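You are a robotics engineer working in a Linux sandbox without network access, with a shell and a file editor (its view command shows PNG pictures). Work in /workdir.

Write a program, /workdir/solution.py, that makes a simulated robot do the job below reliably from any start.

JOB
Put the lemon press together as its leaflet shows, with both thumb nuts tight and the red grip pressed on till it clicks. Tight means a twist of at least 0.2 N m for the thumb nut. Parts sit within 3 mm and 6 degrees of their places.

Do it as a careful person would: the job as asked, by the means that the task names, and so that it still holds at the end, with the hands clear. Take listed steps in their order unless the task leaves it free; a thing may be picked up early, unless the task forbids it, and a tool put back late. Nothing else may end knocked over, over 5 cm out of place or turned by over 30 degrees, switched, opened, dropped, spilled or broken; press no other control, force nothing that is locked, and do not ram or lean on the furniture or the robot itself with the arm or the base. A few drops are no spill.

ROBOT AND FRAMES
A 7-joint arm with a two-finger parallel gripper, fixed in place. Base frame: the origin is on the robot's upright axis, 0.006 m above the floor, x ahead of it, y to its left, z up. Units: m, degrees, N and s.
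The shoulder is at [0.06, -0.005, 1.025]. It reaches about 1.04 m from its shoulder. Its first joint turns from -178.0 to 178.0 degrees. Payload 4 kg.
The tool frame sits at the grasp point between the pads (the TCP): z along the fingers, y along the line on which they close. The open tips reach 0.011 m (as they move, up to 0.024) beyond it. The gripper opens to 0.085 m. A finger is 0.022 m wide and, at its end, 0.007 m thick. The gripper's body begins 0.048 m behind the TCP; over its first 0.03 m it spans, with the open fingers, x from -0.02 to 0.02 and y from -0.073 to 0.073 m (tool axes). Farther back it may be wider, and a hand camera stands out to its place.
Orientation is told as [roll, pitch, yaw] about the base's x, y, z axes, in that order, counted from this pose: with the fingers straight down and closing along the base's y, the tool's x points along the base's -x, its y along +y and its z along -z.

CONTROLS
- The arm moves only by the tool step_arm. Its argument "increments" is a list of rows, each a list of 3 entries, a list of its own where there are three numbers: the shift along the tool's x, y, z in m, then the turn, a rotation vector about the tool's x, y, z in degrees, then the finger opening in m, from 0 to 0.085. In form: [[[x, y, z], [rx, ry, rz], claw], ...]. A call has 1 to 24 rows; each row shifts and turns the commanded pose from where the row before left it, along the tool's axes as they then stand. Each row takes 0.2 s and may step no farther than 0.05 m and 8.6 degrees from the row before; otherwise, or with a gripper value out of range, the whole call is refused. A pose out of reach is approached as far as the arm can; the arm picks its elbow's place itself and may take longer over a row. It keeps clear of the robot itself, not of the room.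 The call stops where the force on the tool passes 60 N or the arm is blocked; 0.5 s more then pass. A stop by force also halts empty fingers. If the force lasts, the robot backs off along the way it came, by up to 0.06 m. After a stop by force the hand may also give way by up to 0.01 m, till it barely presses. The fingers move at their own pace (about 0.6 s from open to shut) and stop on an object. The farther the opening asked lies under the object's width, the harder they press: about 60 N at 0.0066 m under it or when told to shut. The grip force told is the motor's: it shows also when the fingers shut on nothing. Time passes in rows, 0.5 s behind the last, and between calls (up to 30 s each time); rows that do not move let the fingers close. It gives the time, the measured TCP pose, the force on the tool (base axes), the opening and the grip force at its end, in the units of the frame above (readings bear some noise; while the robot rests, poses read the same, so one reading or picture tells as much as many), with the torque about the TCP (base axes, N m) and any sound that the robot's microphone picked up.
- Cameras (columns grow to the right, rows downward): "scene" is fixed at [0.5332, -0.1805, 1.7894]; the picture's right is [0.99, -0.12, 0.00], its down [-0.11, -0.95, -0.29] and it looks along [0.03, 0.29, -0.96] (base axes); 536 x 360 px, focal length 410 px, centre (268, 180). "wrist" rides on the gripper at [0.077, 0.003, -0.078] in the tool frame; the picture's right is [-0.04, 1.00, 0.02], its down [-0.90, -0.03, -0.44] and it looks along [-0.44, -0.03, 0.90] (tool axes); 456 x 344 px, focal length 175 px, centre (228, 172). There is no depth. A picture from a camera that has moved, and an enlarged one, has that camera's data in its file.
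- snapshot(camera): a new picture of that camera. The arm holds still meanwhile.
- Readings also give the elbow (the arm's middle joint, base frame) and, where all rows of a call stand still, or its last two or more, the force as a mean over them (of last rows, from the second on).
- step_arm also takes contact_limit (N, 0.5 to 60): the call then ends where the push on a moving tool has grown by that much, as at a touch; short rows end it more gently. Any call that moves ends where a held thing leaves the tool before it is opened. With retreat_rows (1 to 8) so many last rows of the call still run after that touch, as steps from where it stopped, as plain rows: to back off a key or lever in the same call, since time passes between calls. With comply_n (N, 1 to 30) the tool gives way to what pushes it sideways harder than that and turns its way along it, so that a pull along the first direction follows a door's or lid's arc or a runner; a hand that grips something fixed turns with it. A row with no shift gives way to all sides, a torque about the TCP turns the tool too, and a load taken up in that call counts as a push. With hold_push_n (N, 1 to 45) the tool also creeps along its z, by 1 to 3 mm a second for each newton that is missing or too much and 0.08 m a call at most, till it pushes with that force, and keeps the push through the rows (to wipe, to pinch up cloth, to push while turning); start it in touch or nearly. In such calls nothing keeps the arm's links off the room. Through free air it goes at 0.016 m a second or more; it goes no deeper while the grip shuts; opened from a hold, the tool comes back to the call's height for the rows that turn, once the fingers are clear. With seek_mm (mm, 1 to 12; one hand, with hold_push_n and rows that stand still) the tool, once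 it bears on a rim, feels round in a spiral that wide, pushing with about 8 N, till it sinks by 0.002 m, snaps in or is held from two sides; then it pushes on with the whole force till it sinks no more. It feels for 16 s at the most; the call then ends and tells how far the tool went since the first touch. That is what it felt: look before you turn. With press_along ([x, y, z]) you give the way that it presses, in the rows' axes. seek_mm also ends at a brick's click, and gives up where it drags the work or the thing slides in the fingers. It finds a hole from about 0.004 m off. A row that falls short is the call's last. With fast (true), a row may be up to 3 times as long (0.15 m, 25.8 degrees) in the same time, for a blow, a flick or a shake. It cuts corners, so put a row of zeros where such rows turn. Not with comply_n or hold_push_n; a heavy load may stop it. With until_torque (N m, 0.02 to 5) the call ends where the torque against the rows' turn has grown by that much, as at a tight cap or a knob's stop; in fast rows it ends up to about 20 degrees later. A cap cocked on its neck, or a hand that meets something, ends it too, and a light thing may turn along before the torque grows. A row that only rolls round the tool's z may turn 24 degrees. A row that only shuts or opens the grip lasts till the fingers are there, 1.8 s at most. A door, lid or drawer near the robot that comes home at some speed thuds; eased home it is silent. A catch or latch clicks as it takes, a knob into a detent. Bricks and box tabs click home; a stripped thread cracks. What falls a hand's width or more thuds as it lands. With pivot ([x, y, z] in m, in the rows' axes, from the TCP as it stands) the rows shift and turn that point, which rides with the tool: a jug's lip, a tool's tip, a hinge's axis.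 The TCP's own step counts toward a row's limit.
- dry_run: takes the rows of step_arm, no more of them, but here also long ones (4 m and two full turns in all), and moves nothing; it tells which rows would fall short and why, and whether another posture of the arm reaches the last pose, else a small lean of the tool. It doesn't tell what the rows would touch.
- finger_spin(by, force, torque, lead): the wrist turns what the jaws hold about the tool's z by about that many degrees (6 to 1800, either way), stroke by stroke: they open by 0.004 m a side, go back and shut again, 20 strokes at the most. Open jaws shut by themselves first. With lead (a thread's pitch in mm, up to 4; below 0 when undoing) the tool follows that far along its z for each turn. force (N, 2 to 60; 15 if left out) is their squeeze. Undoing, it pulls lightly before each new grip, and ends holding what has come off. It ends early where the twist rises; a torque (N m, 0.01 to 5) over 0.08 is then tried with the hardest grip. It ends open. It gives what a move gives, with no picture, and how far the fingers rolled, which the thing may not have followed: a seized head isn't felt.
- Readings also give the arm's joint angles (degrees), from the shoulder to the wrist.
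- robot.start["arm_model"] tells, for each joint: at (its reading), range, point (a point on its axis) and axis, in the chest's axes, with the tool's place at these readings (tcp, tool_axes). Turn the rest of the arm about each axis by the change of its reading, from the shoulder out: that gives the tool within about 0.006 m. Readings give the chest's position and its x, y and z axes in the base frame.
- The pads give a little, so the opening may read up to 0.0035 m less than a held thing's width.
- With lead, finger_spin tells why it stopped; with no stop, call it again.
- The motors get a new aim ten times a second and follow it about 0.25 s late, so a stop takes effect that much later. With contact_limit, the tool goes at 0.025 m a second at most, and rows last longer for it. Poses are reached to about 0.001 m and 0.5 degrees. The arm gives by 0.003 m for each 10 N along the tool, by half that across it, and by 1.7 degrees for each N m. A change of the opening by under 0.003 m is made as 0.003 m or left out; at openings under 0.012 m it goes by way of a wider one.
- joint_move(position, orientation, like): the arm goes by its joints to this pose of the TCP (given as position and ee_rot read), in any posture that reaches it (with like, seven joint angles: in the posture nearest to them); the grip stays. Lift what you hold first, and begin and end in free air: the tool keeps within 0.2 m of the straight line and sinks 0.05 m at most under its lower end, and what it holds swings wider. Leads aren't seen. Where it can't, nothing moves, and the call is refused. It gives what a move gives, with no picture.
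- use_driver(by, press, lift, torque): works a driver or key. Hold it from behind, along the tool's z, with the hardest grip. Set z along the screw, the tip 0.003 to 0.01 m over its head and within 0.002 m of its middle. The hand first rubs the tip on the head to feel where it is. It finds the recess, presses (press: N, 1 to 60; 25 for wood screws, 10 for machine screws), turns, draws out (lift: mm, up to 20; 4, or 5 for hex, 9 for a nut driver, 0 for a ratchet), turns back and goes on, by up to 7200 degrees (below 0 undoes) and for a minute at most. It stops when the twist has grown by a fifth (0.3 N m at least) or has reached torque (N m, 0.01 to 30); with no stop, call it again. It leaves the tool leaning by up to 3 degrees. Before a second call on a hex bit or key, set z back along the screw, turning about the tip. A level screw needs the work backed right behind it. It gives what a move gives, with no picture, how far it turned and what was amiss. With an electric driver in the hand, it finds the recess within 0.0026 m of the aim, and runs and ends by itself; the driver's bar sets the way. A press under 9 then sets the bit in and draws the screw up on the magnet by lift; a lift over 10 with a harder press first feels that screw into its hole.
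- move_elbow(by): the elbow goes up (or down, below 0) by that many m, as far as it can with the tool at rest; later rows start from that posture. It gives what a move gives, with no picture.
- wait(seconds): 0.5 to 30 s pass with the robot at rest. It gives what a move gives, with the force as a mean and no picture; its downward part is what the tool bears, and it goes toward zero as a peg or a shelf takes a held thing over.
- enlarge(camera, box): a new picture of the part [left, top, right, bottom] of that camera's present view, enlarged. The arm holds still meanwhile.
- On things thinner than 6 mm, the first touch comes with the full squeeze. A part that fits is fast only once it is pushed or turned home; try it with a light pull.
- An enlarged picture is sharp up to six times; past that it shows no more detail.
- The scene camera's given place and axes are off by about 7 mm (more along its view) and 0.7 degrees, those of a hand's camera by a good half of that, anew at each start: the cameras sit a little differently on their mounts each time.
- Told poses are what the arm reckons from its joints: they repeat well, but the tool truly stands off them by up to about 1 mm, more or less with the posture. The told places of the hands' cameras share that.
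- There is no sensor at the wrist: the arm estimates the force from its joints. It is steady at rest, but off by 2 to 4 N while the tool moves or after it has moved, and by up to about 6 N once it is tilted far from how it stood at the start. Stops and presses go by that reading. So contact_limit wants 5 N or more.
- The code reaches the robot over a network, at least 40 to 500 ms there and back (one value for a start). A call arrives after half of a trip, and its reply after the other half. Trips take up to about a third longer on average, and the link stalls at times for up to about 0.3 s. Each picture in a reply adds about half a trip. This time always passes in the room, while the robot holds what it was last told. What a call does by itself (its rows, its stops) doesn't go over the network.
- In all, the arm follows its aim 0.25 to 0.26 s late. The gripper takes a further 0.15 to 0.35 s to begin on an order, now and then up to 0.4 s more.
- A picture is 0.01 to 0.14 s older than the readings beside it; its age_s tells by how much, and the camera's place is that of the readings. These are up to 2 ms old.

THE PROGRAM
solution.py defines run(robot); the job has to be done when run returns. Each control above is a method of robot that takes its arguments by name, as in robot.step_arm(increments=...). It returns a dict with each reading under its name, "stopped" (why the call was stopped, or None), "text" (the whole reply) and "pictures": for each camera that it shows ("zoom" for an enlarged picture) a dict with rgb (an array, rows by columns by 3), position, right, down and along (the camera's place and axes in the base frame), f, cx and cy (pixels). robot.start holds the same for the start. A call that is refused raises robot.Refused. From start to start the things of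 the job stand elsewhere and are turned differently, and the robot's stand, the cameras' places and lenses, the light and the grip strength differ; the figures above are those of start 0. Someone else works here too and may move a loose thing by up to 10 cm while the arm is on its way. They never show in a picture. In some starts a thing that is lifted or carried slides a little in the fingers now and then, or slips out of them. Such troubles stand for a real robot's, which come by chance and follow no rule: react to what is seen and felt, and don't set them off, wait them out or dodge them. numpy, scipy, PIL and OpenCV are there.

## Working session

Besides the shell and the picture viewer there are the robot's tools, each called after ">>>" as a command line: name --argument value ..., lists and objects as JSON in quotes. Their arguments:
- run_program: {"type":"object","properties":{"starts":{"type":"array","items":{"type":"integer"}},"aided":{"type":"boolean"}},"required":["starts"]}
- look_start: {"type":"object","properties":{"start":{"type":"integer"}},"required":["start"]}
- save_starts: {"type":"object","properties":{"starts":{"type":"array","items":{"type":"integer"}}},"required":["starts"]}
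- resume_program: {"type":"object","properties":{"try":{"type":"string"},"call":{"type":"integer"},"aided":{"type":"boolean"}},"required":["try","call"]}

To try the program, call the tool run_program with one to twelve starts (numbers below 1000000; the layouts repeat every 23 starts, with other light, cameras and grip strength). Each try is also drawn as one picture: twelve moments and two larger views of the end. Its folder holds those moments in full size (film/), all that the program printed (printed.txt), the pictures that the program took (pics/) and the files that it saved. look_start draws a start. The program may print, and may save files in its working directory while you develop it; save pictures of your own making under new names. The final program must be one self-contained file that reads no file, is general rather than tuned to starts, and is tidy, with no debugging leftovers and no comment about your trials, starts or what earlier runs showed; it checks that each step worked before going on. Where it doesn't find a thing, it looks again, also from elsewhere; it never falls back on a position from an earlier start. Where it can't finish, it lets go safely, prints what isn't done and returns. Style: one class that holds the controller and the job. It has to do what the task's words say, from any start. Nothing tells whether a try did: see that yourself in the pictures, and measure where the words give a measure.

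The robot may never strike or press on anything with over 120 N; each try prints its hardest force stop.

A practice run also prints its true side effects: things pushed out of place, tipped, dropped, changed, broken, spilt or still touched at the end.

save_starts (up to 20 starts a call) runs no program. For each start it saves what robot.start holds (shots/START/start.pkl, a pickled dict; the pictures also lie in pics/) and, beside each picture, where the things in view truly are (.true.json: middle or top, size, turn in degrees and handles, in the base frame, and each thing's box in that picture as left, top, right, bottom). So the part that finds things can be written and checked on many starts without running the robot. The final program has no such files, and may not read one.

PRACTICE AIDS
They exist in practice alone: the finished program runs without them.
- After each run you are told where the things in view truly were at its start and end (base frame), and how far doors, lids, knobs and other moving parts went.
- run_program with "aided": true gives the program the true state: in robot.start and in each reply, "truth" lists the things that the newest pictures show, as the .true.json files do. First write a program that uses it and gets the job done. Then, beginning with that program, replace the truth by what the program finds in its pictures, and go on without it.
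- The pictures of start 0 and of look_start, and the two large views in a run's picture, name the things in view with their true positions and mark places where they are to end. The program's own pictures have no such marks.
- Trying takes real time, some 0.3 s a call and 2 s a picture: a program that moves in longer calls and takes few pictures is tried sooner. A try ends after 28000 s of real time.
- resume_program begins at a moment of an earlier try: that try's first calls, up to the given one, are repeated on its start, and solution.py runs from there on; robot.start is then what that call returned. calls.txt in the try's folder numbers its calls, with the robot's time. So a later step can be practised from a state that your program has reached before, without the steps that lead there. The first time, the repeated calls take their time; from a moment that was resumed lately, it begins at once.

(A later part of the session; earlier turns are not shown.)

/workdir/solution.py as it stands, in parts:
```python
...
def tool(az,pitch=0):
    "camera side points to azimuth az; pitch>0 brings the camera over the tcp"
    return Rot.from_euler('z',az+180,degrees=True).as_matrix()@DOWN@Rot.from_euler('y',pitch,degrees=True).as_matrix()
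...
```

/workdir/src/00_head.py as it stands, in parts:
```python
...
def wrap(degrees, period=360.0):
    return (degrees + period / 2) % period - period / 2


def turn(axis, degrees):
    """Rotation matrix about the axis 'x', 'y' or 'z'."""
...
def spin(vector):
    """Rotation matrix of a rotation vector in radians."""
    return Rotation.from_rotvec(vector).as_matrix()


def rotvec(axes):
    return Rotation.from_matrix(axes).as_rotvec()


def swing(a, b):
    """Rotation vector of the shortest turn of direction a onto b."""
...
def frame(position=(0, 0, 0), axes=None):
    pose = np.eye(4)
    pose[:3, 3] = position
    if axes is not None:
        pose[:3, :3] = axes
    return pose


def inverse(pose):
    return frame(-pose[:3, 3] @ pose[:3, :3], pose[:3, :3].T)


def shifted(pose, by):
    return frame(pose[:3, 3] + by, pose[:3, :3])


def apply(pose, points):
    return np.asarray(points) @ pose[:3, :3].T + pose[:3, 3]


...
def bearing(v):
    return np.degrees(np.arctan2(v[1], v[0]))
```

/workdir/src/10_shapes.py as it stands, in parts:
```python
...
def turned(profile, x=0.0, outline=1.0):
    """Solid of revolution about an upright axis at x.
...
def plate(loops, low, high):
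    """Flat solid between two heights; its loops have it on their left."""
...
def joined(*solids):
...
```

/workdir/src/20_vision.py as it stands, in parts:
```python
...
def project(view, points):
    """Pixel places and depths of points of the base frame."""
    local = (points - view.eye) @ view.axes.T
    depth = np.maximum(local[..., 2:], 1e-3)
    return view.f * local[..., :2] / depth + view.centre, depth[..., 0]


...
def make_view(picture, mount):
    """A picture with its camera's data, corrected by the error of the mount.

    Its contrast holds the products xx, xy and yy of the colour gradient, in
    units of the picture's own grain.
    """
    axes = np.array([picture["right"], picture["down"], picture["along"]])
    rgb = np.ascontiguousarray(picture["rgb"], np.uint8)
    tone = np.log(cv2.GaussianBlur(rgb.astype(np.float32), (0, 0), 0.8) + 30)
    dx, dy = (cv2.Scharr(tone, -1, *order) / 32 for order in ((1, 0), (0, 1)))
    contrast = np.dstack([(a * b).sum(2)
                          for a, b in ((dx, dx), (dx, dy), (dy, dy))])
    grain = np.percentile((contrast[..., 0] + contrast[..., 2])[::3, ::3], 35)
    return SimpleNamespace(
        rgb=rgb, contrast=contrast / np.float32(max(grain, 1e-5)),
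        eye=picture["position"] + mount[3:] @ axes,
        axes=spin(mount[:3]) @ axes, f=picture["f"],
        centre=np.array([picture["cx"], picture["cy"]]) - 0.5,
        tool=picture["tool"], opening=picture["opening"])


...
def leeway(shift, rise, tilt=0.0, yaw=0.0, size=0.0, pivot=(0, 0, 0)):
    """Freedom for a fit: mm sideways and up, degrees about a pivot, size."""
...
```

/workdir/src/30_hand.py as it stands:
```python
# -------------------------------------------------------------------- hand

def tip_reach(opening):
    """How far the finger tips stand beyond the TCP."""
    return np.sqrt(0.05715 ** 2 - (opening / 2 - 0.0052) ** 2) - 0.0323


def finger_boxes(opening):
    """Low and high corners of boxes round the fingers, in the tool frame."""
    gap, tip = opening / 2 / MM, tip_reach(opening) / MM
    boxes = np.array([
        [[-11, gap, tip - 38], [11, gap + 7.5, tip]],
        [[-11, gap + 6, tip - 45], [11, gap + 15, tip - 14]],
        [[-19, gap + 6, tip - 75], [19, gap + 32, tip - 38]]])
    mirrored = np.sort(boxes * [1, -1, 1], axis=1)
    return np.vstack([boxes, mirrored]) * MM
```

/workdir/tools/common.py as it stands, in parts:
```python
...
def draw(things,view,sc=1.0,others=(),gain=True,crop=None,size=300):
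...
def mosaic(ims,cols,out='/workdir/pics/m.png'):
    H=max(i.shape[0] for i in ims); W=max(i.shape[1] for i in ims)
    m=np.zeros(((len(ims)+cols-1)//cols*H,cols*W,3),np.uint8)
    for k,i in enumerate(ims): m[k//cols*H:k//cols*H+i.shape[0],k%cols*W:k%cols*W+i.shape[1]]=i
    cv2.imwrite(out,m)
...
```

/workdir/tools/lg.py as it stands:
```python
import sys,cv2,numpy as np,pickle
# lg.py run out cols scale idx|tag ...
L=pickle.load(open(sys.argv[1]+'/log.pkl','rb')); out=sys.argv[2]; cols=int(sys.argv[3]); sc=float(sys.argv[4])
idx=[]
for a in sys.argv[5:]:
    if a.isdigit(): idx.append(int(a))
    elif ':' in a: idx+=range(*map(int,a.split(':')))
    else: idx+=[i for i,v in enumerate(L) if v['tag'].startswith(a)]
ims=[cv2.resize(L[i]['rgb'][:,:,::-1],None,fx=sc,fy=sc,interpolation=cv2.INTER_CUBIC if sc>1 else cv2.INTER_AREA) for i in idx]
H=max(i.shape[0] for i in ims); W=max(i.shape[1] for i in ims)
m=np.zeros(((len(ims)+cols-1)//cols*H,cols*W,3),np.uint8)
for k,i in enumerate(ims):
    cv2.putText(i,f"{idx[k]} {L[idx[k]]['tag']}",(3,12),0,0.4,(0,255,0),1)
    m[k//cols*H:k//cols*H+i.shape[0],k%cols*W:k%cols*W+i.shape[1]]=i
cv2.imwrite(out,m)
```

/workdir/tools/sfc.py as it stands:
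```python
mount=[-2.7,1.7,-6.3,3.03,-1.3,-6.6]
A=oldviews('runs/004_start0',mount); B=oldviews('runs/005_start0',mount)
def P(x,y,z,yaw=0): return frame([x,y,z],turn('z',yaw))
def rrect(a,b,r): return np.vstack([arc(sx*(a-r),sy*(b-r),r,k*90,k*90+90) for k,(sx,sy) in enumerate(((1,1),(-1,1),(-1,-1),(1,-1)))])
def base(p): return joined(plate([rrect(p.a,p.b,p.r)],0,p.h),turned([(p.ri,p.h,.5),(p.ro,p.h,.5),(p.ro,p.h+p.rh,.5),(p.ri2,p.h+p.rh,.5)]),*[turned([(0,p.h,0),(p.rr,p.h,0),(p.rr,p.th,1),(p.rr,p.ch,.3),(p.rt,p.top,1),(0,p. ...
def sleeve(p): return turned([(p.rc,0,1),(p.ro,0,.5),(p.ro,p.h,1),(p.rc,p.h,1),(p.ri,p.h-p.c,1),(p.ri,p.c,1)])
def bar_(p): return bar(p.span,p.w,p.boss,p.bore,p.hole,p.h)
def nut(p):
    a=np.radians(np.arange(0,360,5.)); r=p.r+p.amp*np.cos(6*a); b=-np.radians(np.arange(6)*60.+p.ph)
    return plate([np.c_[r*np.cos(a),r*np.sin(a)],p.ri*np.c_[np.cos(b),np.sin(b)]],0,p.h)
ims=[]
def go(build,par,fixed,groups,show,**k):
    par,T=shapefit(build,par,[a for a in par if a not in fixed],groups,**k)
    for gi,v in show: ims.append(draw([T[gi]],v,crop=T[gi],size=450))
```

View /workdir/pics/m.png

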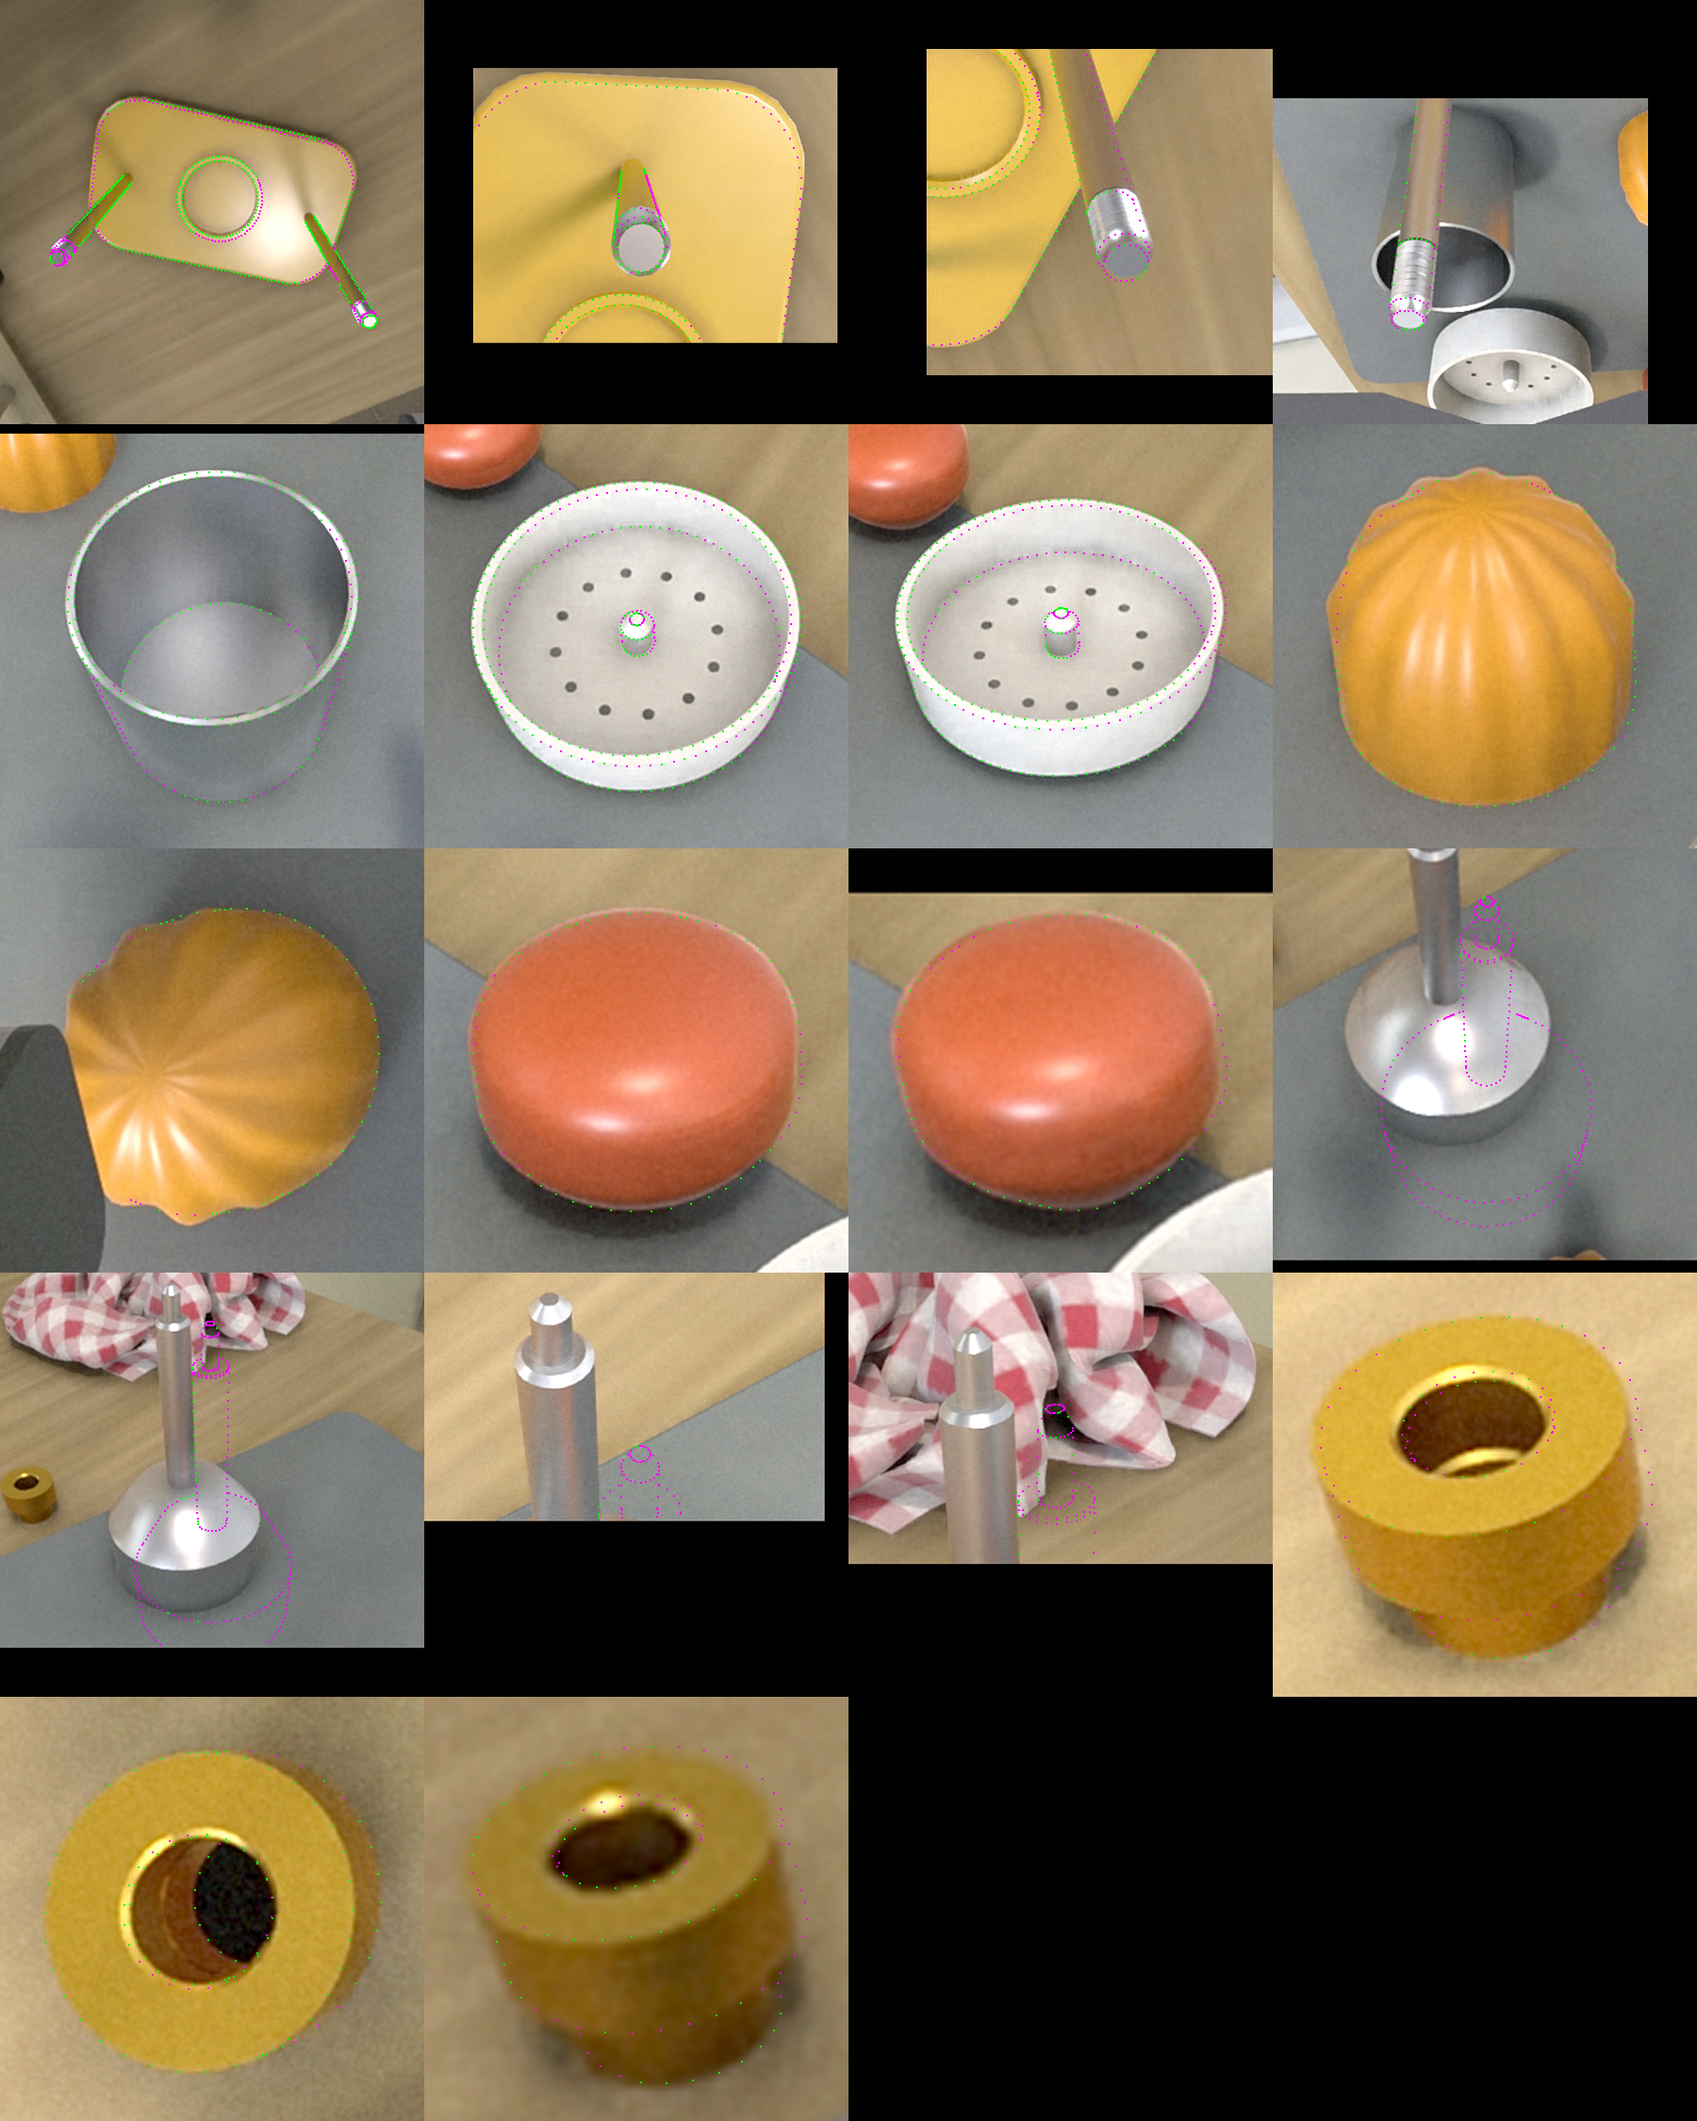

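```bash
cd /workdir
python3 - <<'E'
s=open('src/20_vision.py').read()
s=s.replace('''    tone = np.log(cv2.GaussianBlur(rgb.astype(np.float32), (0, 0), 0.8) + 30)
    dx, dy = (cv2.Scharr(tone, -1, *order) / 32 for order in ((1, 0), (0, 1)))
''','''    tone = cv2.GaussianBlur(rgb.astype(np.float32), (0, 0), 0.8)
    light = 32 * (cv2.GaussianBlur(tone, (0, 0), 6) + 30)
    dx, dy = (cv2.Scharr(tone, -1, *way) / light for way in ((1, 0), (0, 1)))
''')
open('src/20_vision.py','w').write(s)
E
cat > tools/sf3.py <<'E'
exec(open('/workdir/tools/common.py').read()); exec(open('/workdir/tools/sfc.py').read())
S=.977
def base(p): return joined(plate([rrect(p.a,p.b,p.r)],p.lo,p.hi),turned([(p.ri,18,.5),(p.ro0,18,.5),(p.ro,p.rh,.5),(p.ri2,p.rh,.5)]),*[turned([(0,18,0),(p.rr,18,0),(p.rr,p.th,1),(p.r2,p.th+.5,0),(p.r2,p.ch,0),(p.rt,p.top,1),(0,p.top,0)],x) for x in (-p.span,p.span)])
go(base,dict(a=92,b=54,r=28,lo=2,hi=16,ri=24.5,ri2=27.4,ro0=31,ro=30.7,rh=23.5,rr=3.7,r2=3.9,th=178,ch=188,rt=2.5,top=191,span=68),['top','span'],[(P(.6112,.1747,.734,93),[A[i] for i in g],S) for g in ((1,4,7),(10,13,16),(19,22),(27,28,29),(30,31,32))],[(3,A[29]),(4,A[31]),(4,A[32])],iters=7,fd=leeway(2,.4,0,2))
def plunger(p): return turned([(0,0,0),(p.r0,0,.2),(p.r1,p.z1,1),(p.r2,p.z2,0),(p.rs,p.z3,.5),(p.rs,p.z4,1),(p.rc,p.z5,1),(p.rp,p.z5,.3),(p.rp,p.z6,1),(p.rt,p.h,1),(0,p.h,0)])
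go(plunger,dict(r0=33,r1=33,z1=24,r2=20,z2=42,rs=5.8,z3=47,z4=106,rc=4.5,z5=107.5,rp=3,z6=117,rt=1.4,h=120),['h'],[(P(.857,.009,.745),B[47:55],S)],[(0,B[49]),(0,B[51]),(0,B[52])],iters=9,fd=leeway(2,.3))
BODY=np.array([[[-20,-62,-95],[20,62,-48]],[[-38,-38,-145],[38,38,-80]],[[-66,-22,-130],[-30,22,-88]],[[30,-8,-105],[75,8,-80]],[[62,-17,-108],[102,17,-72]],[[35,-48,-180],[72,48,-140]],[[-42,-42,-300],[42,42,-140]]])*MM
L=pickle.load(open('runs/004_start0/log.pkl','rb'))
def boxes(v,bx,sc):
    im=draw([],v,sc)
    for b in bx:
        c=np.array(list(itertools.product(*b.T))); u=project(v,apply(v.tool,c))[0]
        for i,j in itertools.combinations(range(8),2):
            if bin(i^j).count('1')==1: cv2.line(im,tuple(((u[i]+.5)*sc).astype(int).tolist()),tuple(((u[j]+.5)*sc).astype(int).tolist()),(0,255,0),1)
    return im
for i in (2,5,17,20):
    v=make_view(dict(L[i],tool=frame(L[i]['tp'],L[i]['tR']),opening=.085),np.zeros(6))
    if i==2:
        tip=np.array([.611,.1747,.9205])+turn('z',93)@[.0664,0,0]; u,d=project(v,tip); du=np.array([206,190])/.85-u; print(du)
    v.centre=v.centre+du
    ims.append(boxes(v,np.vstack([BODY,finger_boxes(.085)]),1.1)[:,60:510])
for k,o in ((0,.085),(4,.0254)):
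    B[k].opening=o; ims.append(boxes(B[k],finger_boxes(o),1.4)[31:,94:544])
mosaic(ims,4)
E
time python3 tools/sf3.py
```

```text
{'a': 93.68, 'b': 54.65, 'r': 28.35, 'lo': 7.85, 'hi': 16.35, 'ri': 25.78, 'ri2': 27.58, 'ro0': 29.94, 'ro': 30.7, 'rh': 23.14, 'rr': 3.72, 'r2': 3.93, 'th': 177.87, 'ch': 186.58, 'rt': 3.0} rms 0.10 [([0.6111, 0.1747, 0.7346], 0.56), ([0.611, 0.1749, 0.7339], 0.54), ([0.6105, 0.175, 0.734], 0.58), ([0.6107, 0.1748, 0.734], 0.54), ([0.6113, 0.1747, 0.7342], 0.54)]
{'r0': 33.62, 'r1': 33.66, 'z1': 25.76, 'r2': 19.13, 'z2': 43.5, 'rs': 5.4, 'z3': 44.6, 'z4': 108.2, 'rc': 4.82, 'z5': 107.29, 'rp': 3.02, 'z6': 117.86, 'rt': 1.31} rms 0.11 [([0.8569, 0.0091, 0.7447], 0.45)]
[10.7872 -1.206 ]
real	0m18.019s
user	0m17.425s
sys	0m0.416s
```

View /workdir/pics/m.png

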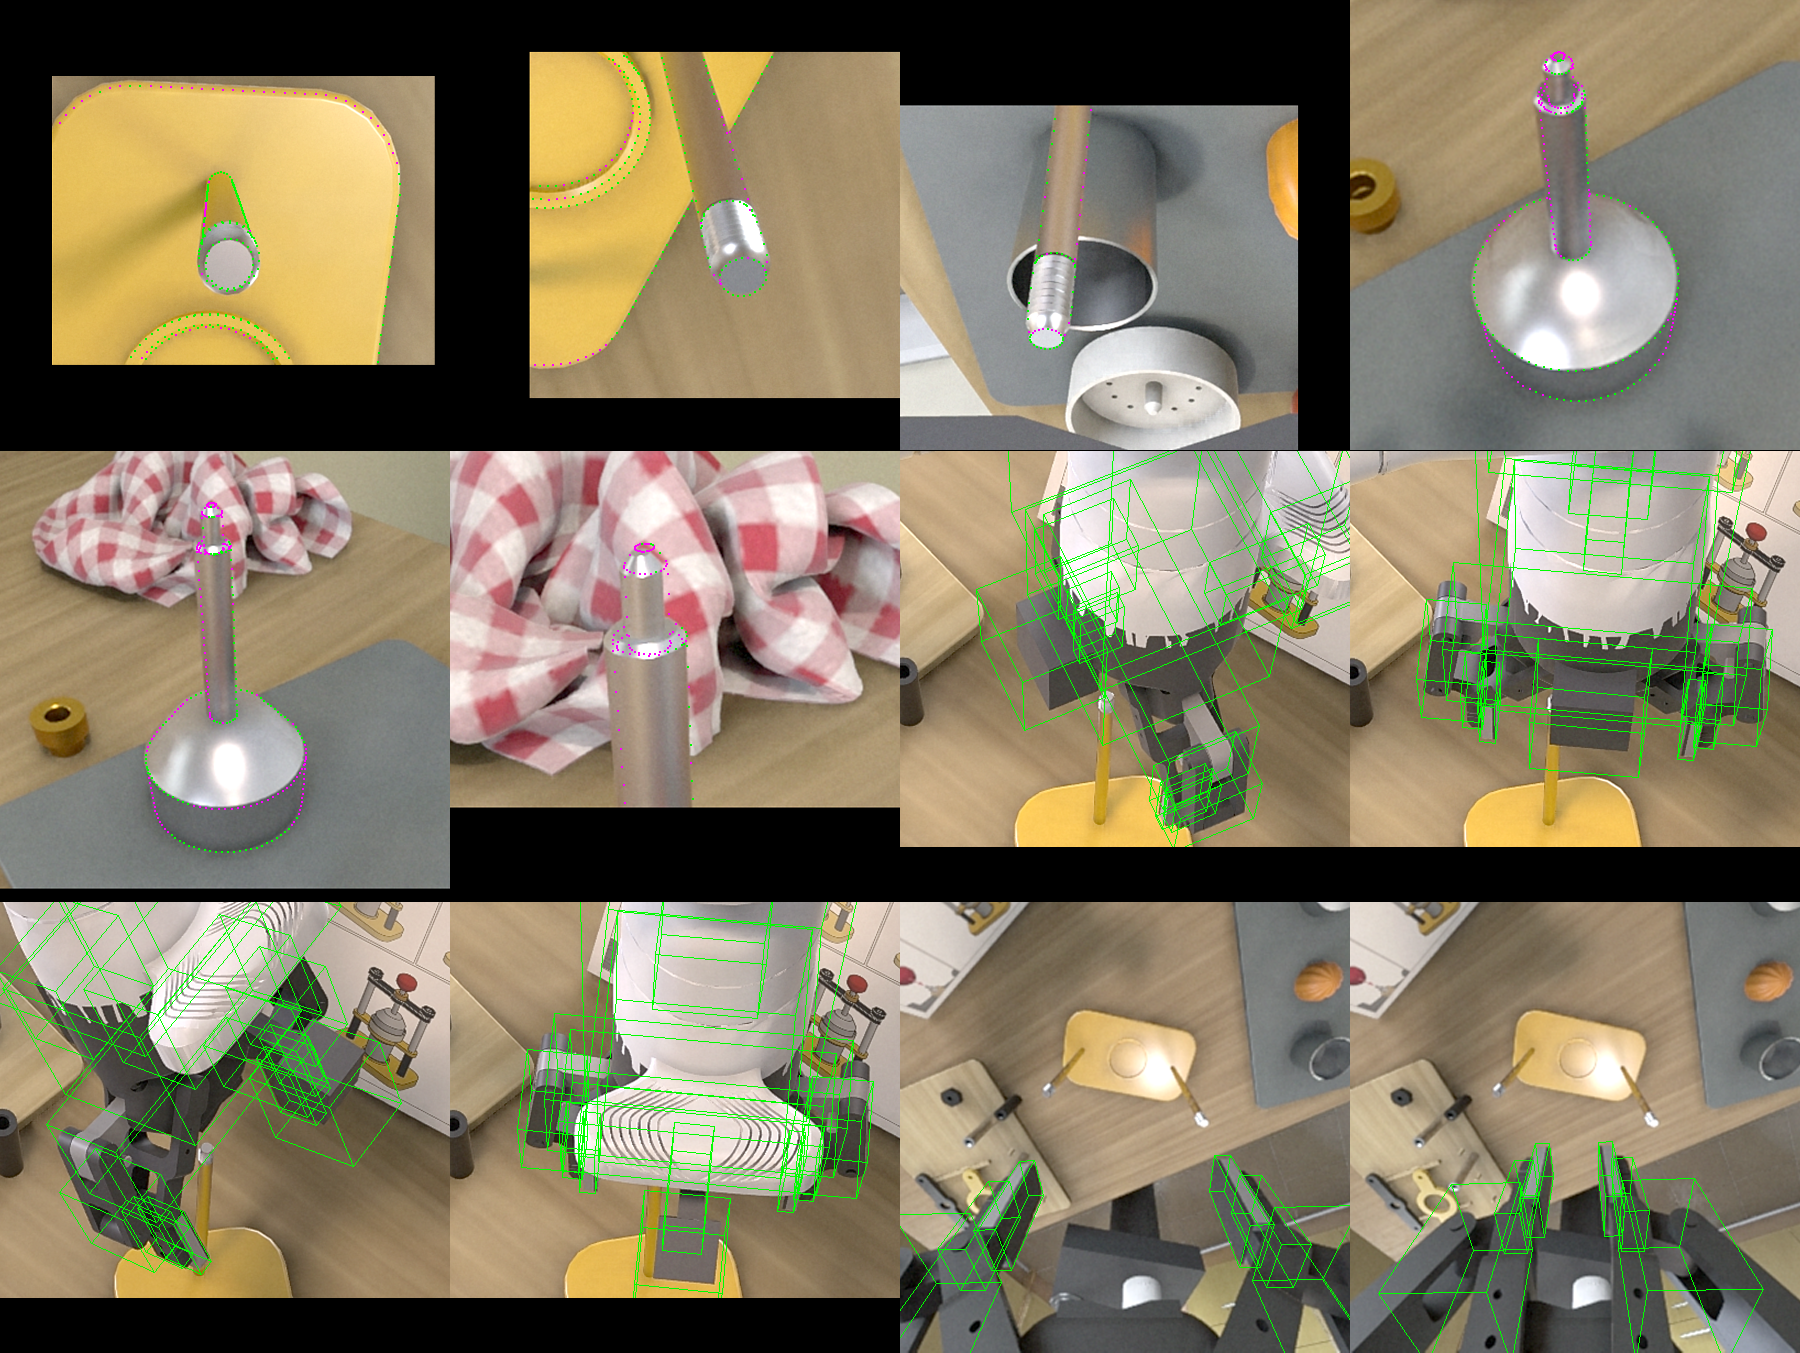

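```bash
cd /workdir; python3 - <<'E'
import json,numpy as np,pickle
for s in range(12):
    T=json.load(open(f'shots/{s}/pics/000_scene.true.json'))['things']; T=[t for t in T if 'board' not in t['name'] and 'leaf' not in t['name']]
    c=np.array([t['centre'] for t in T]); az=np.degrees(np.arctan2(c[:,1],c[:,0]-.06)); r=np.hypot(c[:,1],c[:,0]-.06)
    p=pickle.load(open(f'shots/{s}/start.pkl','rb'))['position']
    print(s,'base az %.0f r %.2f'%(az[0],r[0]),'rel %.0f (r %.2f) .. %.0f (r %.2f)'%(az.min()-az[0],r[az.argmin()],az.max()-az[0],r[az.argmax()]),'start az %.0f'%np.degrees(np.arctan2(p[1],p[0]-.06)),[(t['name'].split()[-1],round(x,2)) for t,x in zip(T,r.tolist()) if x>.7])
E
cat > src/15_parts.py <<'E'
# ------------------------------------------------------------------- parts
# Lengths are those of the drawing in mm; the real parts share one scale.

ROD_X, ROD_TOP = 68.0, 191.0


def rod(x, foot):
    return turned([(0, foot, 0), (3.75, foot, 0), (3.75, 177.9, 0),
                   (3.93, 178, 1), (3.93, 188, 0), (2.85, ROD_TOP, 1),
                   (0, ROD_TOP, 0)], x)


def base_plate():
    corners = [arc(x * 66, y * 26.8, 27.5, 90 * i, 90 * i + 90)
               for i, (x, y) in enumerate([(1, 1), (-1, 1), (-1, -1), (1, -1)])]
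    ring = turned([(25.8, 18, 0.4), (30.7, 18, 0.4), (30.7, 23.2, 0.6),
                   (27.5, 23.2, 0.6)], outline=0.6)
    return joined(plate([np.vstack(corners)], 3, 16.3), ring)


def sleeve(radius, height, outline):
    return turned([(5.4, 0, 0.5), (radius, 0, outline), (radius, height, 1),
                   (5.4, height, 0.5), (4.35, height - 1.15, 1),
                   (4.35, 1.15, 1)], outline=outline)


def thumb_nut():
    angles = np.radians(np.arange(0, 360, 5.0))
    lobes = (14.39 + 0.62 * np.cos(6 * angles)) * [np.cos(angles), np.sin(angles)]
    hole = 4.56 * np.c_[np.cos(angles), -np.sin(angles)][::12]
    collar = turned([(4, 0, 0), (9, 0, 0.5), (9, 5, 0), (4, 5, 0)], outline=0)
    return joined(plate([lobes.T, hole], 5, 16), collar)


def kind(solid, height, colour, **more):
    return SimpleNamespace(**{
        "solid": solid, "height": height * MM, "colour": colour, "count": 1,
        "period": 0, "rough": 0.2 * MM, **more})


KINDS = {
    "base": kind(joined(base_plate(), rod(-ROD_X, 18), rod(ROD_X, 18)),
                 ROD_TOP, "yellow", period=180),
    "steel beaker": kind(
        turned([(0, 0, 0), (24.2, 0, 0.2), (27.2, 52, 1), (26, 52, 1),
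                (23.6, 2.8, 0.3), (0, 2.8, 0)], outline=0.2), 52, "steel"),
    "short sleeve": kind(sleeve(9.47, 60, 1), 60, "black", count=2),
    "ring bridge": kind(bar(ROD_X, 14.1, 38, 25.9, 4.3, 8), 8, "yellow",
                        period=180),
    "pip strainer": kind(
        turned([(0, 0, 0), (25, 0, 1), (25, 6.2, 0), (38.4, 6.2, 1),
                (39.15, 24, 1), (36.7, 24, 0.5), (35.2, 9.7, 0.2),
                (4, 9.7, 0.3), (4, 18.1, 0.3), (1.7, 21, 0.3), (0, 21, 0)]),
        24, "white"),
    "reamer cone": kind(
        turned([(0, 0, 0), (22.2, 0, 1), (21.9, 8.2, 0), (21, 16.4, 0),
                (18.8, 24.6, 0), (12.7, 31.7, 0), (5.1, 35.8, 0),
                (0, 37.6, 0)]), 37.6, "orange", rough=0.5 * MM),
    "domed plunger": kind(
        turned([(0, 0, 0), (33.6, 0, 0.2), (33.6, 25.8, 1), (19.1, 43.5, 0),
                (5.5, 44.8, 0.5), (5.5, 107.3, 1), (4.4, 108.6, 1),
                (3, 108.6, 0.3), (3, 117.3, 1), (1.3, 120, 1), (0, 120, 0)],
               outline=0.5), 120, "steel"),
    "long sleeve": kind(sleeve(8, 82, 0.25), 82, "steel", count=2),
    "crossbar": kind(bar(ROD_X, 11.9, 18.9, 10.3, 4.4, 10), 10, "black",
                     period=180),
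    "guide bush": kind(
        turned([(6.3, 0, 0.5), (9.5, 0, 0.5), (9.5, 9.8, 0), (14, 9.8, 1),
                (14, 20, 1), (6.9, 20, 0.5), (6.3, 19.3, 1)]), 20, "brass"),
    "thumb nut": kind(thumb_nut(), 16, "black", count=2, period=60),
    "palm grip": kind(
        turned([(0, 0, 0), (10, 0, 0), (18.6, 7.5, 0), (21, 12.5, 0),
                (21, 19, 0), (20, 23.8, 0), (15.8, 27.3, 0), (8, 29.3, 0),
                (0, 30, 0)]), 30, "red", rough=0.3 * MM),
}


def make_thing(name, pose, scale):
    return SimpleNamespace(name=name, solid=KINDS[name].solid, pose=pose,
                           scale=scale, rough=KINDS[name].rough)


E
cat >> src/30_hand.py <<'E'
OPEN = 0.085
DOWN = np.diag([-1.0, 1.0, -1.0])
SHOULDER = np.array([0.06, -0.005, 1.025])
WRIST_BACK = 0.3095
WRIST_RANGE = (0.28, 0.724)
BODY_BOXES = MM * np.array([
    [[-20, -62, -95], [20, 62, -48]],       # knuckles
    [[-38, -26, -145], [38, 26, -80]],      # round housing, as a cross
    [[-26, -38, -145], [26, 38, -80]],
    [[-62, -19, -130], [-30, 19, -88]],     # plug
    [[30, -8, -110], [75, 8, -82]],         # camera bracket
    [[62, -19, -110], [104, 19, -70]],      # camera
    [[35, -48, -185], [74, 48, -140]],      # the arm's own sensor head
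    [[-42, -42, -270], [42, 42, -140]],     # wrist
    [[-60, -60, -360], [60, 60, -260]]])


def hand_axes(heading, pitch=0.0):
    """Tool axes with the camera toward heading; pitch swings it over the TCP."""
    return turn("z", heading + 180) @ DOWN @ turn("y", pitch)


def wrist_of(pose):
    """Place of the wrist's centre, from the shoulder."""
    return pose[:3, 3] - WRIST_BACK * pose[:3, 2] - SHOULDER


def posture(pose):
    """A tool pose's slant as a rotation vector, and its camera's heading.

    The heading lies within half a turn of the arm's own, as the last joint does.
    """
    slant = swing(-UP, pose[:3, 2])
    arm = bearing(wrist_of(pose))
    return slant, arm + wrap(bearing(spin(-slant) @ pose[:3, 0]) - arm)


def between(start, goal, pace=0.045):
    """Poses on the way to goal, each at most one row from the last."""
    (slant, heading), (end_slant, end_heading) = posture(start), posture(goal)
    way = goal[:3, 3] - start[:3, 3]
    degrees = (abs(end_heading - heading)
               + np.degrees(np.linalg.norm(end_slant - slant)))
    count = int(max(np.linalg.norm(way) / pace, degrees / 8.4)) + 1
    return [frame(start[:3, 3] + share * way,
                  spin(slant + share * (end_slant - slant))
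                  @ hand_axes(heading + share * (end_heading - heading)))
            for share in np.arange(1, count + 1) / count]


def polar_pose(azimuth, radius, height, heading, pitch):
    place = SHOULDER * [1, 1, 0] + turn("z", azimuth) @ [radius, 0, height]
    return frame(place, hand_axes(azimuth + heading, pitch))


E
cat > src/50_arm.py <<'E'
# --------------------------------------------------------------------- job

class LemonPressJob:
    """Controller of the arm and its camera, and the assembly done with them."""

    def __init__(self, robot):
        self.robot = robot
        self.read(robot.start)
        self.aim = self.tool
        self.claw = OPEN
        self.mount = np.zeros(6)
        lens = robot.start["pictures"]["wrist"]
        axes = np.array([lens["right"], lens["down"], lens["along"]]).T
        self.lens = lens
        self.camera = inverse(self.tool) @ frame(lens["position"], axes)

    # ------------------------------------------------------------- the arm

    def read(self, reply):
        axes = Rotation.from_euler("xyz", reply["ee_rot"], degrees=True)
        self.tool = frame(reply["position"], axes.as_matrix() @ DOWN)
        self.opening = reply["opening"]
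        self.force = np.array(reply["contact_force"])
        self.reply = reply

    def follow(self, poses, **how):
        """Runs one row for each pose; tells whether nothing stopped them."""
        for first in range(0, len(poses), 24):
            rows = []
            for pose in poses[first:first + 24]:
                step = inverse(self.aim) @ pose
                rows.append([step[:3, 3].tolist(),
                             np.degrees(rotvec(step[:3, :3])).tolist(),
                             float(self.claw)])
                self.aim = pose
            self.read(self.robot.step_arm(increments=rows, **how))
            error = inverse(self.aim) @ self.tool
            shift, twist = error[:3, 3], rotvec(error[:3, :3])
            if (self.reply["stopped"] or np.linalg.norm(shift) > 5 * MM
                    or np.linalg.norm(twist) > np.radians(2)):
                self.aim = self.tool
                return False
            self.aim = self.aim @ frame(shift / 2, spin(twist / 2))
        return True

    def move(self, goal, pace=0.045, **how):
        return self.follow(between(self.aim, goal, pace), **how)

    def picture(self, point=None, zoom=1.0):
        """A picture from the hand, enlarged round a point if one is given."""
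        if point is None:
            picture = self.robot.snapshot(camera="wrist")["pictures"]["wrist"]
        else:
            x, y, z = apply(inverse(self.tool @ self.camera), point)
            middle = np.array([self.lens["cx"], self.lens["cy"]])
            half = middle / np.clip(zoom, 1.05, 6)
            spot = np.clip(middle + self.lens["f"] * np.array([x, y]) / z,
                           half, 2 * middle - half)
            box = np.r_[spot - half, spot + half].tolist()
            reply = self.robot.enlarge(camera="wrist", box=box)
            picture = reply["pictures"]["zoom"]
        return dict(picture, tool=self.tool, opening=self.opening)

    def unwind(self):
        """Rises clear of the table and turns the last joint to its middle."""
        self.move(shifted(self.aim, UP * (1.1 - self.aim[2, 3])))
        angle = self.reply["joint angles"][6]
        count = int(abs(angle) / 20) + 1
        self.follow([self.aim @ frame(axes=turn("z", angle * (i + 1) / count))
                     for i in range(count)])

E
cat > dev_log.py <<'E'


import pickle, time
LOG=[]; TRUTH={}
class Spy:
    def __init__(s,robot):
        s.robot=robot; s.start=robot.start; s.Refused=robot.Refused; s.n=0; s.note(robot.start)
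    def note(s,r):
        if r.get('truth'):
            d={}
            for t in r['truth']: d.setdefault(t['name'],[]).append(t)
            TRUTH.update(d)
    def __getattr__(s,name):
        def call(**k):
            s.n+=1; r=getattr(s.robot,name)(**k); s.note(r); return r
        return call
_pic=LemonPressJob.picture
def _picture(self,point=None,zoom=1.0):
    import sys
    p=_pic(self,point,zoom); f=sys._getframe(1)
    LOG.append(dict(p,tag=f'{getattr(self,"tag","")} {f.f_back.f_code.co_name}.{f.f_code.co_name}'.strip(),n=self.robot.n,mount=self.mount.copy(),truth=dict(TRUTH))); p['id']=len(LOG)-1
    return p
LemonPressJob.picture=_picture
E
cat > dev_survey.py <<'E'
def run(robot):
    j=LemonPressJob(Spy(robot)); j.unwind(); print(j.reply['joint angles'])
    def go(*a):
        ok=j.move(polar_pose(*a)); print(a,ok,j.reply['joint angles'],j.reply['time'])
    j.tag='first'
    first=[(30,.5,1.12,0,45),(5,.4,1.12,0,15),(-20,.5,1.12,0,45)]
    for a in first: go(*a); j.picture()
    b=np.array(TRUTH['lemon press base'][0]['centre']); az=bearing(b-SHOULDER)
    r=robot.dry_run(increments=[[[0,0,.1],[0,0,0],.085],[[.5,0,.2],[0,0,0],.085]]); print(r)
    r=robot.dry_run(increments=[[[0,0,.1],[0,0,0],.085]]); print(r)
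    def shots():
        j.tag='wide'; j.picture(); j.tag='tile'
        e=(j.tool@j.camera)[:3,3]; a=bearing(e-SHOULDER)
        for r in (.36,.76): j.picture(polar_pose(a,r,.75,0,0)[:3,3],2)
    for i,d in enumerate((-46,-24,-2,20,42,64)):
        pt=(8,22)[i%2]; go(az+d+5,.55,1.08,-90,pt); shots()
    for i,d in enumerate((53,31,9,-13,-35)):
        pt=(22,8)[i%2]; go(az+d-5,.55,1.08,90,pt); shots()
    for d in (-32,-10):
        go(az+d,.66,1.08,0,38); j.tag='wide'; j.picture(); j.tag='tile'; j.picture(polar_pose(az+d,.78,.75,0,0)[:3,3],2)
    pickle.dump(LOG,open('log.pkl','wb'))
    print('.'*2000)
E
cat src/*.py dev_log.py dev_survey.py > solution.py
```

```text
0 base az 18 r 0.58 rel -33 (r 0.73) .. 49 (r 0.49) start az -14 [('strainer', 0.73), ('cone', 0.7), ('plunger', 0.8), ('bush', 0.85), ('grip', 0.8)]
1 base az 32 r 0.58 rel -42 (r 0.67) .. 52 (r 0.45) start az 72 [('strainer', 0.7), ('plunger', 0.74)]
2 base az 12 r 0.54 rel -27 (r 0.66) .. 53 (r 0.48) start az 23 [('cone', 0.73), ('plunger', 0.78), ('grip', 0.89)]
3 base az 25 r 0.47 rel -39 (r 0.66) .. 48 (r 0.45) start az 18 [('plunger', 0.77), ('bush', 0.76)]
4 base az 27 r 0.50 rel -37 (r 0.63) .. 52 (r 0.56) start az 11 [('cone', 0.72), ('plunger', 0.75), ('nut', 0.72)]
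5 base az -21 r 0.43 rel -36 (r 0.52) .. 59 (r 0.44) start az 13 [('bush', 0.75)]
6 base az 13 r 0.61 rel -36 (r 0.75) .. 43 (r 0.44) start az 2 [('strainer', 0.75), ('plunger', 0.89), ('bush', 0.83), ('grip', 0.75)]
7 base az -20 r 0.46 rel -40 (r 0.65) .. 46 (r 0.38) start az 11 [('cone', 0.7), ('plunger', 0.81), ('bush', 0.74)]
8 base az 31 r 0.57 rel -46 (r 0.65) .. 46 (r 0.50) start az 29 [('plunger', 0.78), ('bush', 0.72)]
9 base az -13 r 0.54 rel -48 (r 0.65) .. 43 (r 0.39) start az -12 [('strainer', 0.83), ('cone', 0.73), ('plunger', 0.8)]
10 base az -23 r 0.53 rel -43 (r 0.70) .. 53 (r 0.43) start az -39 [('plunger', 0.72)]
11 base az -14 r 0.48 rel -42 (r 0.66) .. 47 (r 0.38) start az -53 [('cone', 0.76), ('bush', 0.8)]
```

>>> run_program --starts '[24]' --aided true

```text
start 24: the program ran to its end; ended at 75 s after 61 calls; force stops 0; side effects: none; picture: runs/006_start24/film.png
truly, at the start (base frame, m): lemon press base middle [0.556, 0.307, 0.828], turned -63.0 degrees; steel beaker middle [0.52, 0.018, 0.774], turned 114.0 degrees; short sleeve middle [0.282, 0.342, 0.778], turned -89.0 degrees; short sleeve middle [0.214, 0.633, 0.766], turned 145.0 degrees; ring bridge middle [0.201, 0.391, 0.761], turned -121.0 degrees; pip strainer middle [0.761, 0.013, 0.761], turned 116.0 degrees; reamer cone middle [0.613, 0.068, 0.767], turned 148.0 degrees; domed plunger middle [0.785, 0.169, 0.795], turned 124.0 degrees; long sleeve middle [0.316, 0.355, 0.788], turned 94.0 degrees; long sleeve middle [0.321, 0.406, 0.788], turned -95.0 degrees; crossbar middle [0.112, 0.449, 0.759], turned -120.0 degrees; guide bush middle [0.631, 0.2, 0.759], turned 23.0 degrees; thumb nut middle [0.281, 0.564, 0.757], turned -21.0 degrees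; thumb nut middle [0.413, 0.502, 0.748], turned 63.0 degrees; palm grip middle [0.719, -0.135, 0.755], turned -63.0 degrees; draining board middle [0.639, 0.02, 0.744], turned -38.0 degrees
truly, at the end (base frame, m): lemon press base middle [0.556, 0.307, 0.828], turned -63.0 degrees; steel beaker middle [0.52, 0.018, 0.774], turned 114.0 degrees; short sleeve middle [0.214, 0.633, 0.766], turned 145.0 degrees; ring bridge middle [0.201, 0.391, 0.761], turned -121.0 degrees; pip strainer middle [0.761, 0.013, 0.761], turned 116.0 degrees; reamer cone middle [0.613, 0.068, 0.767], turned 148.0 degrees; domed plunger middle [0.785, 0.169, 0.795], turned 124.0 degrees; long sleeve middle [0.321, 0.406, 0.788], turned -95.0 degrees; crossbar middle [0.112, 0.449, 0.759], turned -120.0 degrees; guide bush middle [0.631, 0.2, 0.759], turned 23.0 degrees; thumb nut middle [0.281, 0.564, 0.757], turned -21.0 degrees; thumb nut middle [0.413, 0.502, 0.748], turned 63.0 degrees; palm grip middle [0.719, -0.135, 0.755], turned -63.0 degrees; lemon press leaflet middle [0.65, 0.527, 0.871], turned -46.0 degrees; draining board middle [0.639, 0.02, 0.744], turned -38.0 degrees
1.08, 90, 22) True [-0.8, 50.5, -73.0, 52.8, 27.2, 95.6, 72.8] 57.6
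(np.float64(14.171217128544576), 0.55, 1.08, 90, 8) True [-14.0, 45.9, -64.8, 51.4, 33.8, 98.8, 70.7] 61.3
(np.float64(-7.828782871455424), 0.55, 1.08, 90, 22) True [-43.5, 49.6, -69.3, 51.4, 24.9, 95.9, 74.3] 65.0
(np.float64(0.17121712854457627), 0.66, 1.08, 0, 38) True [-24.3, 28.2, -38.2, 81.5, 31.5, 40.1, -22.3] 70.8
(np.float64(22.171217128544576), 0.66, 1.08, 0, 38) True [-4.2, 29.0, -42.0, 82.1, 36.1, 40.8, -26.0] 74.0
.................................................................................................................................................................................................................................................................................................................................................................................................................................................................................................................................................................................................................................................................................................................................................................................................................................................................................................................................................................................................................................................................................................................................................................................................................................................................................................................................................................................................................................................................................................................................................................................................................................................................................................................................................................................................................................................................................................................................................................................................................................................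...............................
```

```bash
cd /workdir; R=$(ls -d runs/*start24 | tail -1); head -22 $R/printed.txt | cut -c1-700; python3 tools/lg.py $R pics/m.png 6 0.62 first tile
```

```text
[41.5, 14.1, 47.1, 84.3, -10.5, 86.0, 32.1]
(30, 0.5, 1.12, 0, 45) True [58.3, -3.4, 27.9, 112.8, 3.3, 25.4, -2.2] 6.5
(5, 0.4, 1.12, 0, 15) True [43.6, -0.2, 40.1, 94.8, -0.3, 70.5, 1.5] 9.6
(-20, 0.5, 1.12, 0, 45) True [37.7, -5.4, 55.0, 112.6, 12.0, 26.0, -9.7] 12.6
{'stopped': None, 'text': 'would fall short: row 2 (row 2: joint 4 at its end (1 is at the shoulder); short by 0.229 m and 0.0 degrees; no clear posture reaches the last pose from here)', 'would fall short': 'row 2 (row 2: joint 4 at its end (1 is at the shoulder); short by 0.229 m and 0.0 degrees; no clear posture reaches the last pose from here)', 'truth': [{'name': 'lemon press base', 'centre': [0.556, 0.307, 0.828], 'size': [0.17, 0.098, 0.18], 'yaw': -63.0, 'tilt': 0, 'foot_top_z': [0.738, 0.918]}, {'name': 'steel beaker', 'centre': [0.52, 0.018, 0.774], 'size': [0.052, 0.051, 0.049], 'yaw': 114.0, 'tilt': 0, 'foot_top_z': [0.749, 0.798]}, {'name': 'short sleeve', 'centre': [0.282, 0.34
{'stopped': None, 'text': 'every row is in reach', 'every row is in reach': '', 'truth': [{'name': 'lemon press base', 'centre': [0.556, 0.307, 0.828], 'size': [0.17, 0.098, 0.18], 'yaw': -63.0, 'tilt': 0, 'foot_top_z': [0.738, 0.918]}, {'name': 'steel beaker', 'centre': [0.52, 0.018, 0.774], 'size': [0.052, 0.051, 0.049], 'yaw': 114.0, 'tilt': 0, 'foot_top_z': [0.749, 0.798]}, {'name': 'short sleeve', 'centre': [0.282, 0.342, 0.778], 'size': [0.018, 0.018, 0.057], 'yaw': -89.0, 'tilt': 0, 'foot_top_z': [0.749, 0.806]}, {'name': 'short sleeve', 'centre': [0.214, 0.633, 0.766], 'size': [0.018, 0.018, 0.057], 'yaw': 145.0, 'tilt':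 0, 'foot_top_z': [0.738, 0.795]}, {'name': 'ring bridge', 'cent
(np.float64(-8.828782871455424), 0.55, 1.08, -90, 8) True [19.8, 41.3, 60.5, 54.6, -27.8, 96.9, -71.4] 17.9
(np.float64(13.171217128544576), 0.55, 1.08, -90, 22) True [50.0, 43.9, 63.6, 55.7, -17.1, 93.5, -75.7] 21.7
(np.float64(35.171217128544576), 0.55, 1.08, -90, 8) True [62.3, 39.6, 54.8, 55.0, -23.9, 96.0, -73.4] 25.7
(np.float64(57.171217128544576), 0.55, 1.08, -90, 22) True [92.0, 41.5, 55.9, 56.0, -11.7, 92.7, -79.8] 30.1
(np.float64(79.17121712854458), 0.55, 1.08, -90, 8) True [104.0, 37.3, 46.4, 55.7, -18.2, 94.0, -76.9] 34.0
(np.float64(101.17121712854458), 0.55, 1.08, -90, 22) True [101.9, 37.2, -25.1, 54.5, 35.6, 98.1, -109.5] 40.3
(np.float64(80.17121712854458), 0.55, 1.08, 90, 22) True [43.1, 50.9, -74.9, 53.4, 28.8, 95.8, 70.9] 49.9
(np.float64(58.171217128544576), 0.55, 1.08, 90, 8) True [28.7, 46.7, -68.8, 53.0, 36.0, 98.6, 68.6] 54.0
(np.float64(36.171217128544576), 0.55, 1.08, 90, 22) True [-0.8, 50.5, -73.0, 52.8, 27.2, 95.6, 72.8] 57.6
(np.float64(14.171217128544576), 0.55, 1.08, 90, 8) True [-14.0, 45.9, -64.8, 51.4, 33.8, 98.8, 70.7] 61.3
(np.float64(-7.828782871455424), 0.55, 1.08, 90, 22) True [-43.5, 49.6, -69.3, 51.4, 24.9, 95.9, 74.3] 65.0
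(np.float64(0.17121712854457627), 0.66, 1.08, 0, 38) True [-24.3, 28.2, -38.2, 81.5, 31.5, 40.1, -22.3] 70.8
(np.float64(22.171217128544576), 0.66, 1.08, 0, 38) True [-4.2, 29.0, -42.0, 82.1, 36.1, 40.8, -26.0] 74.0
............................................................................................................................................................................................................................................................................................................................................................................................................................................................................................................................................................................................................................................................................................................................
```

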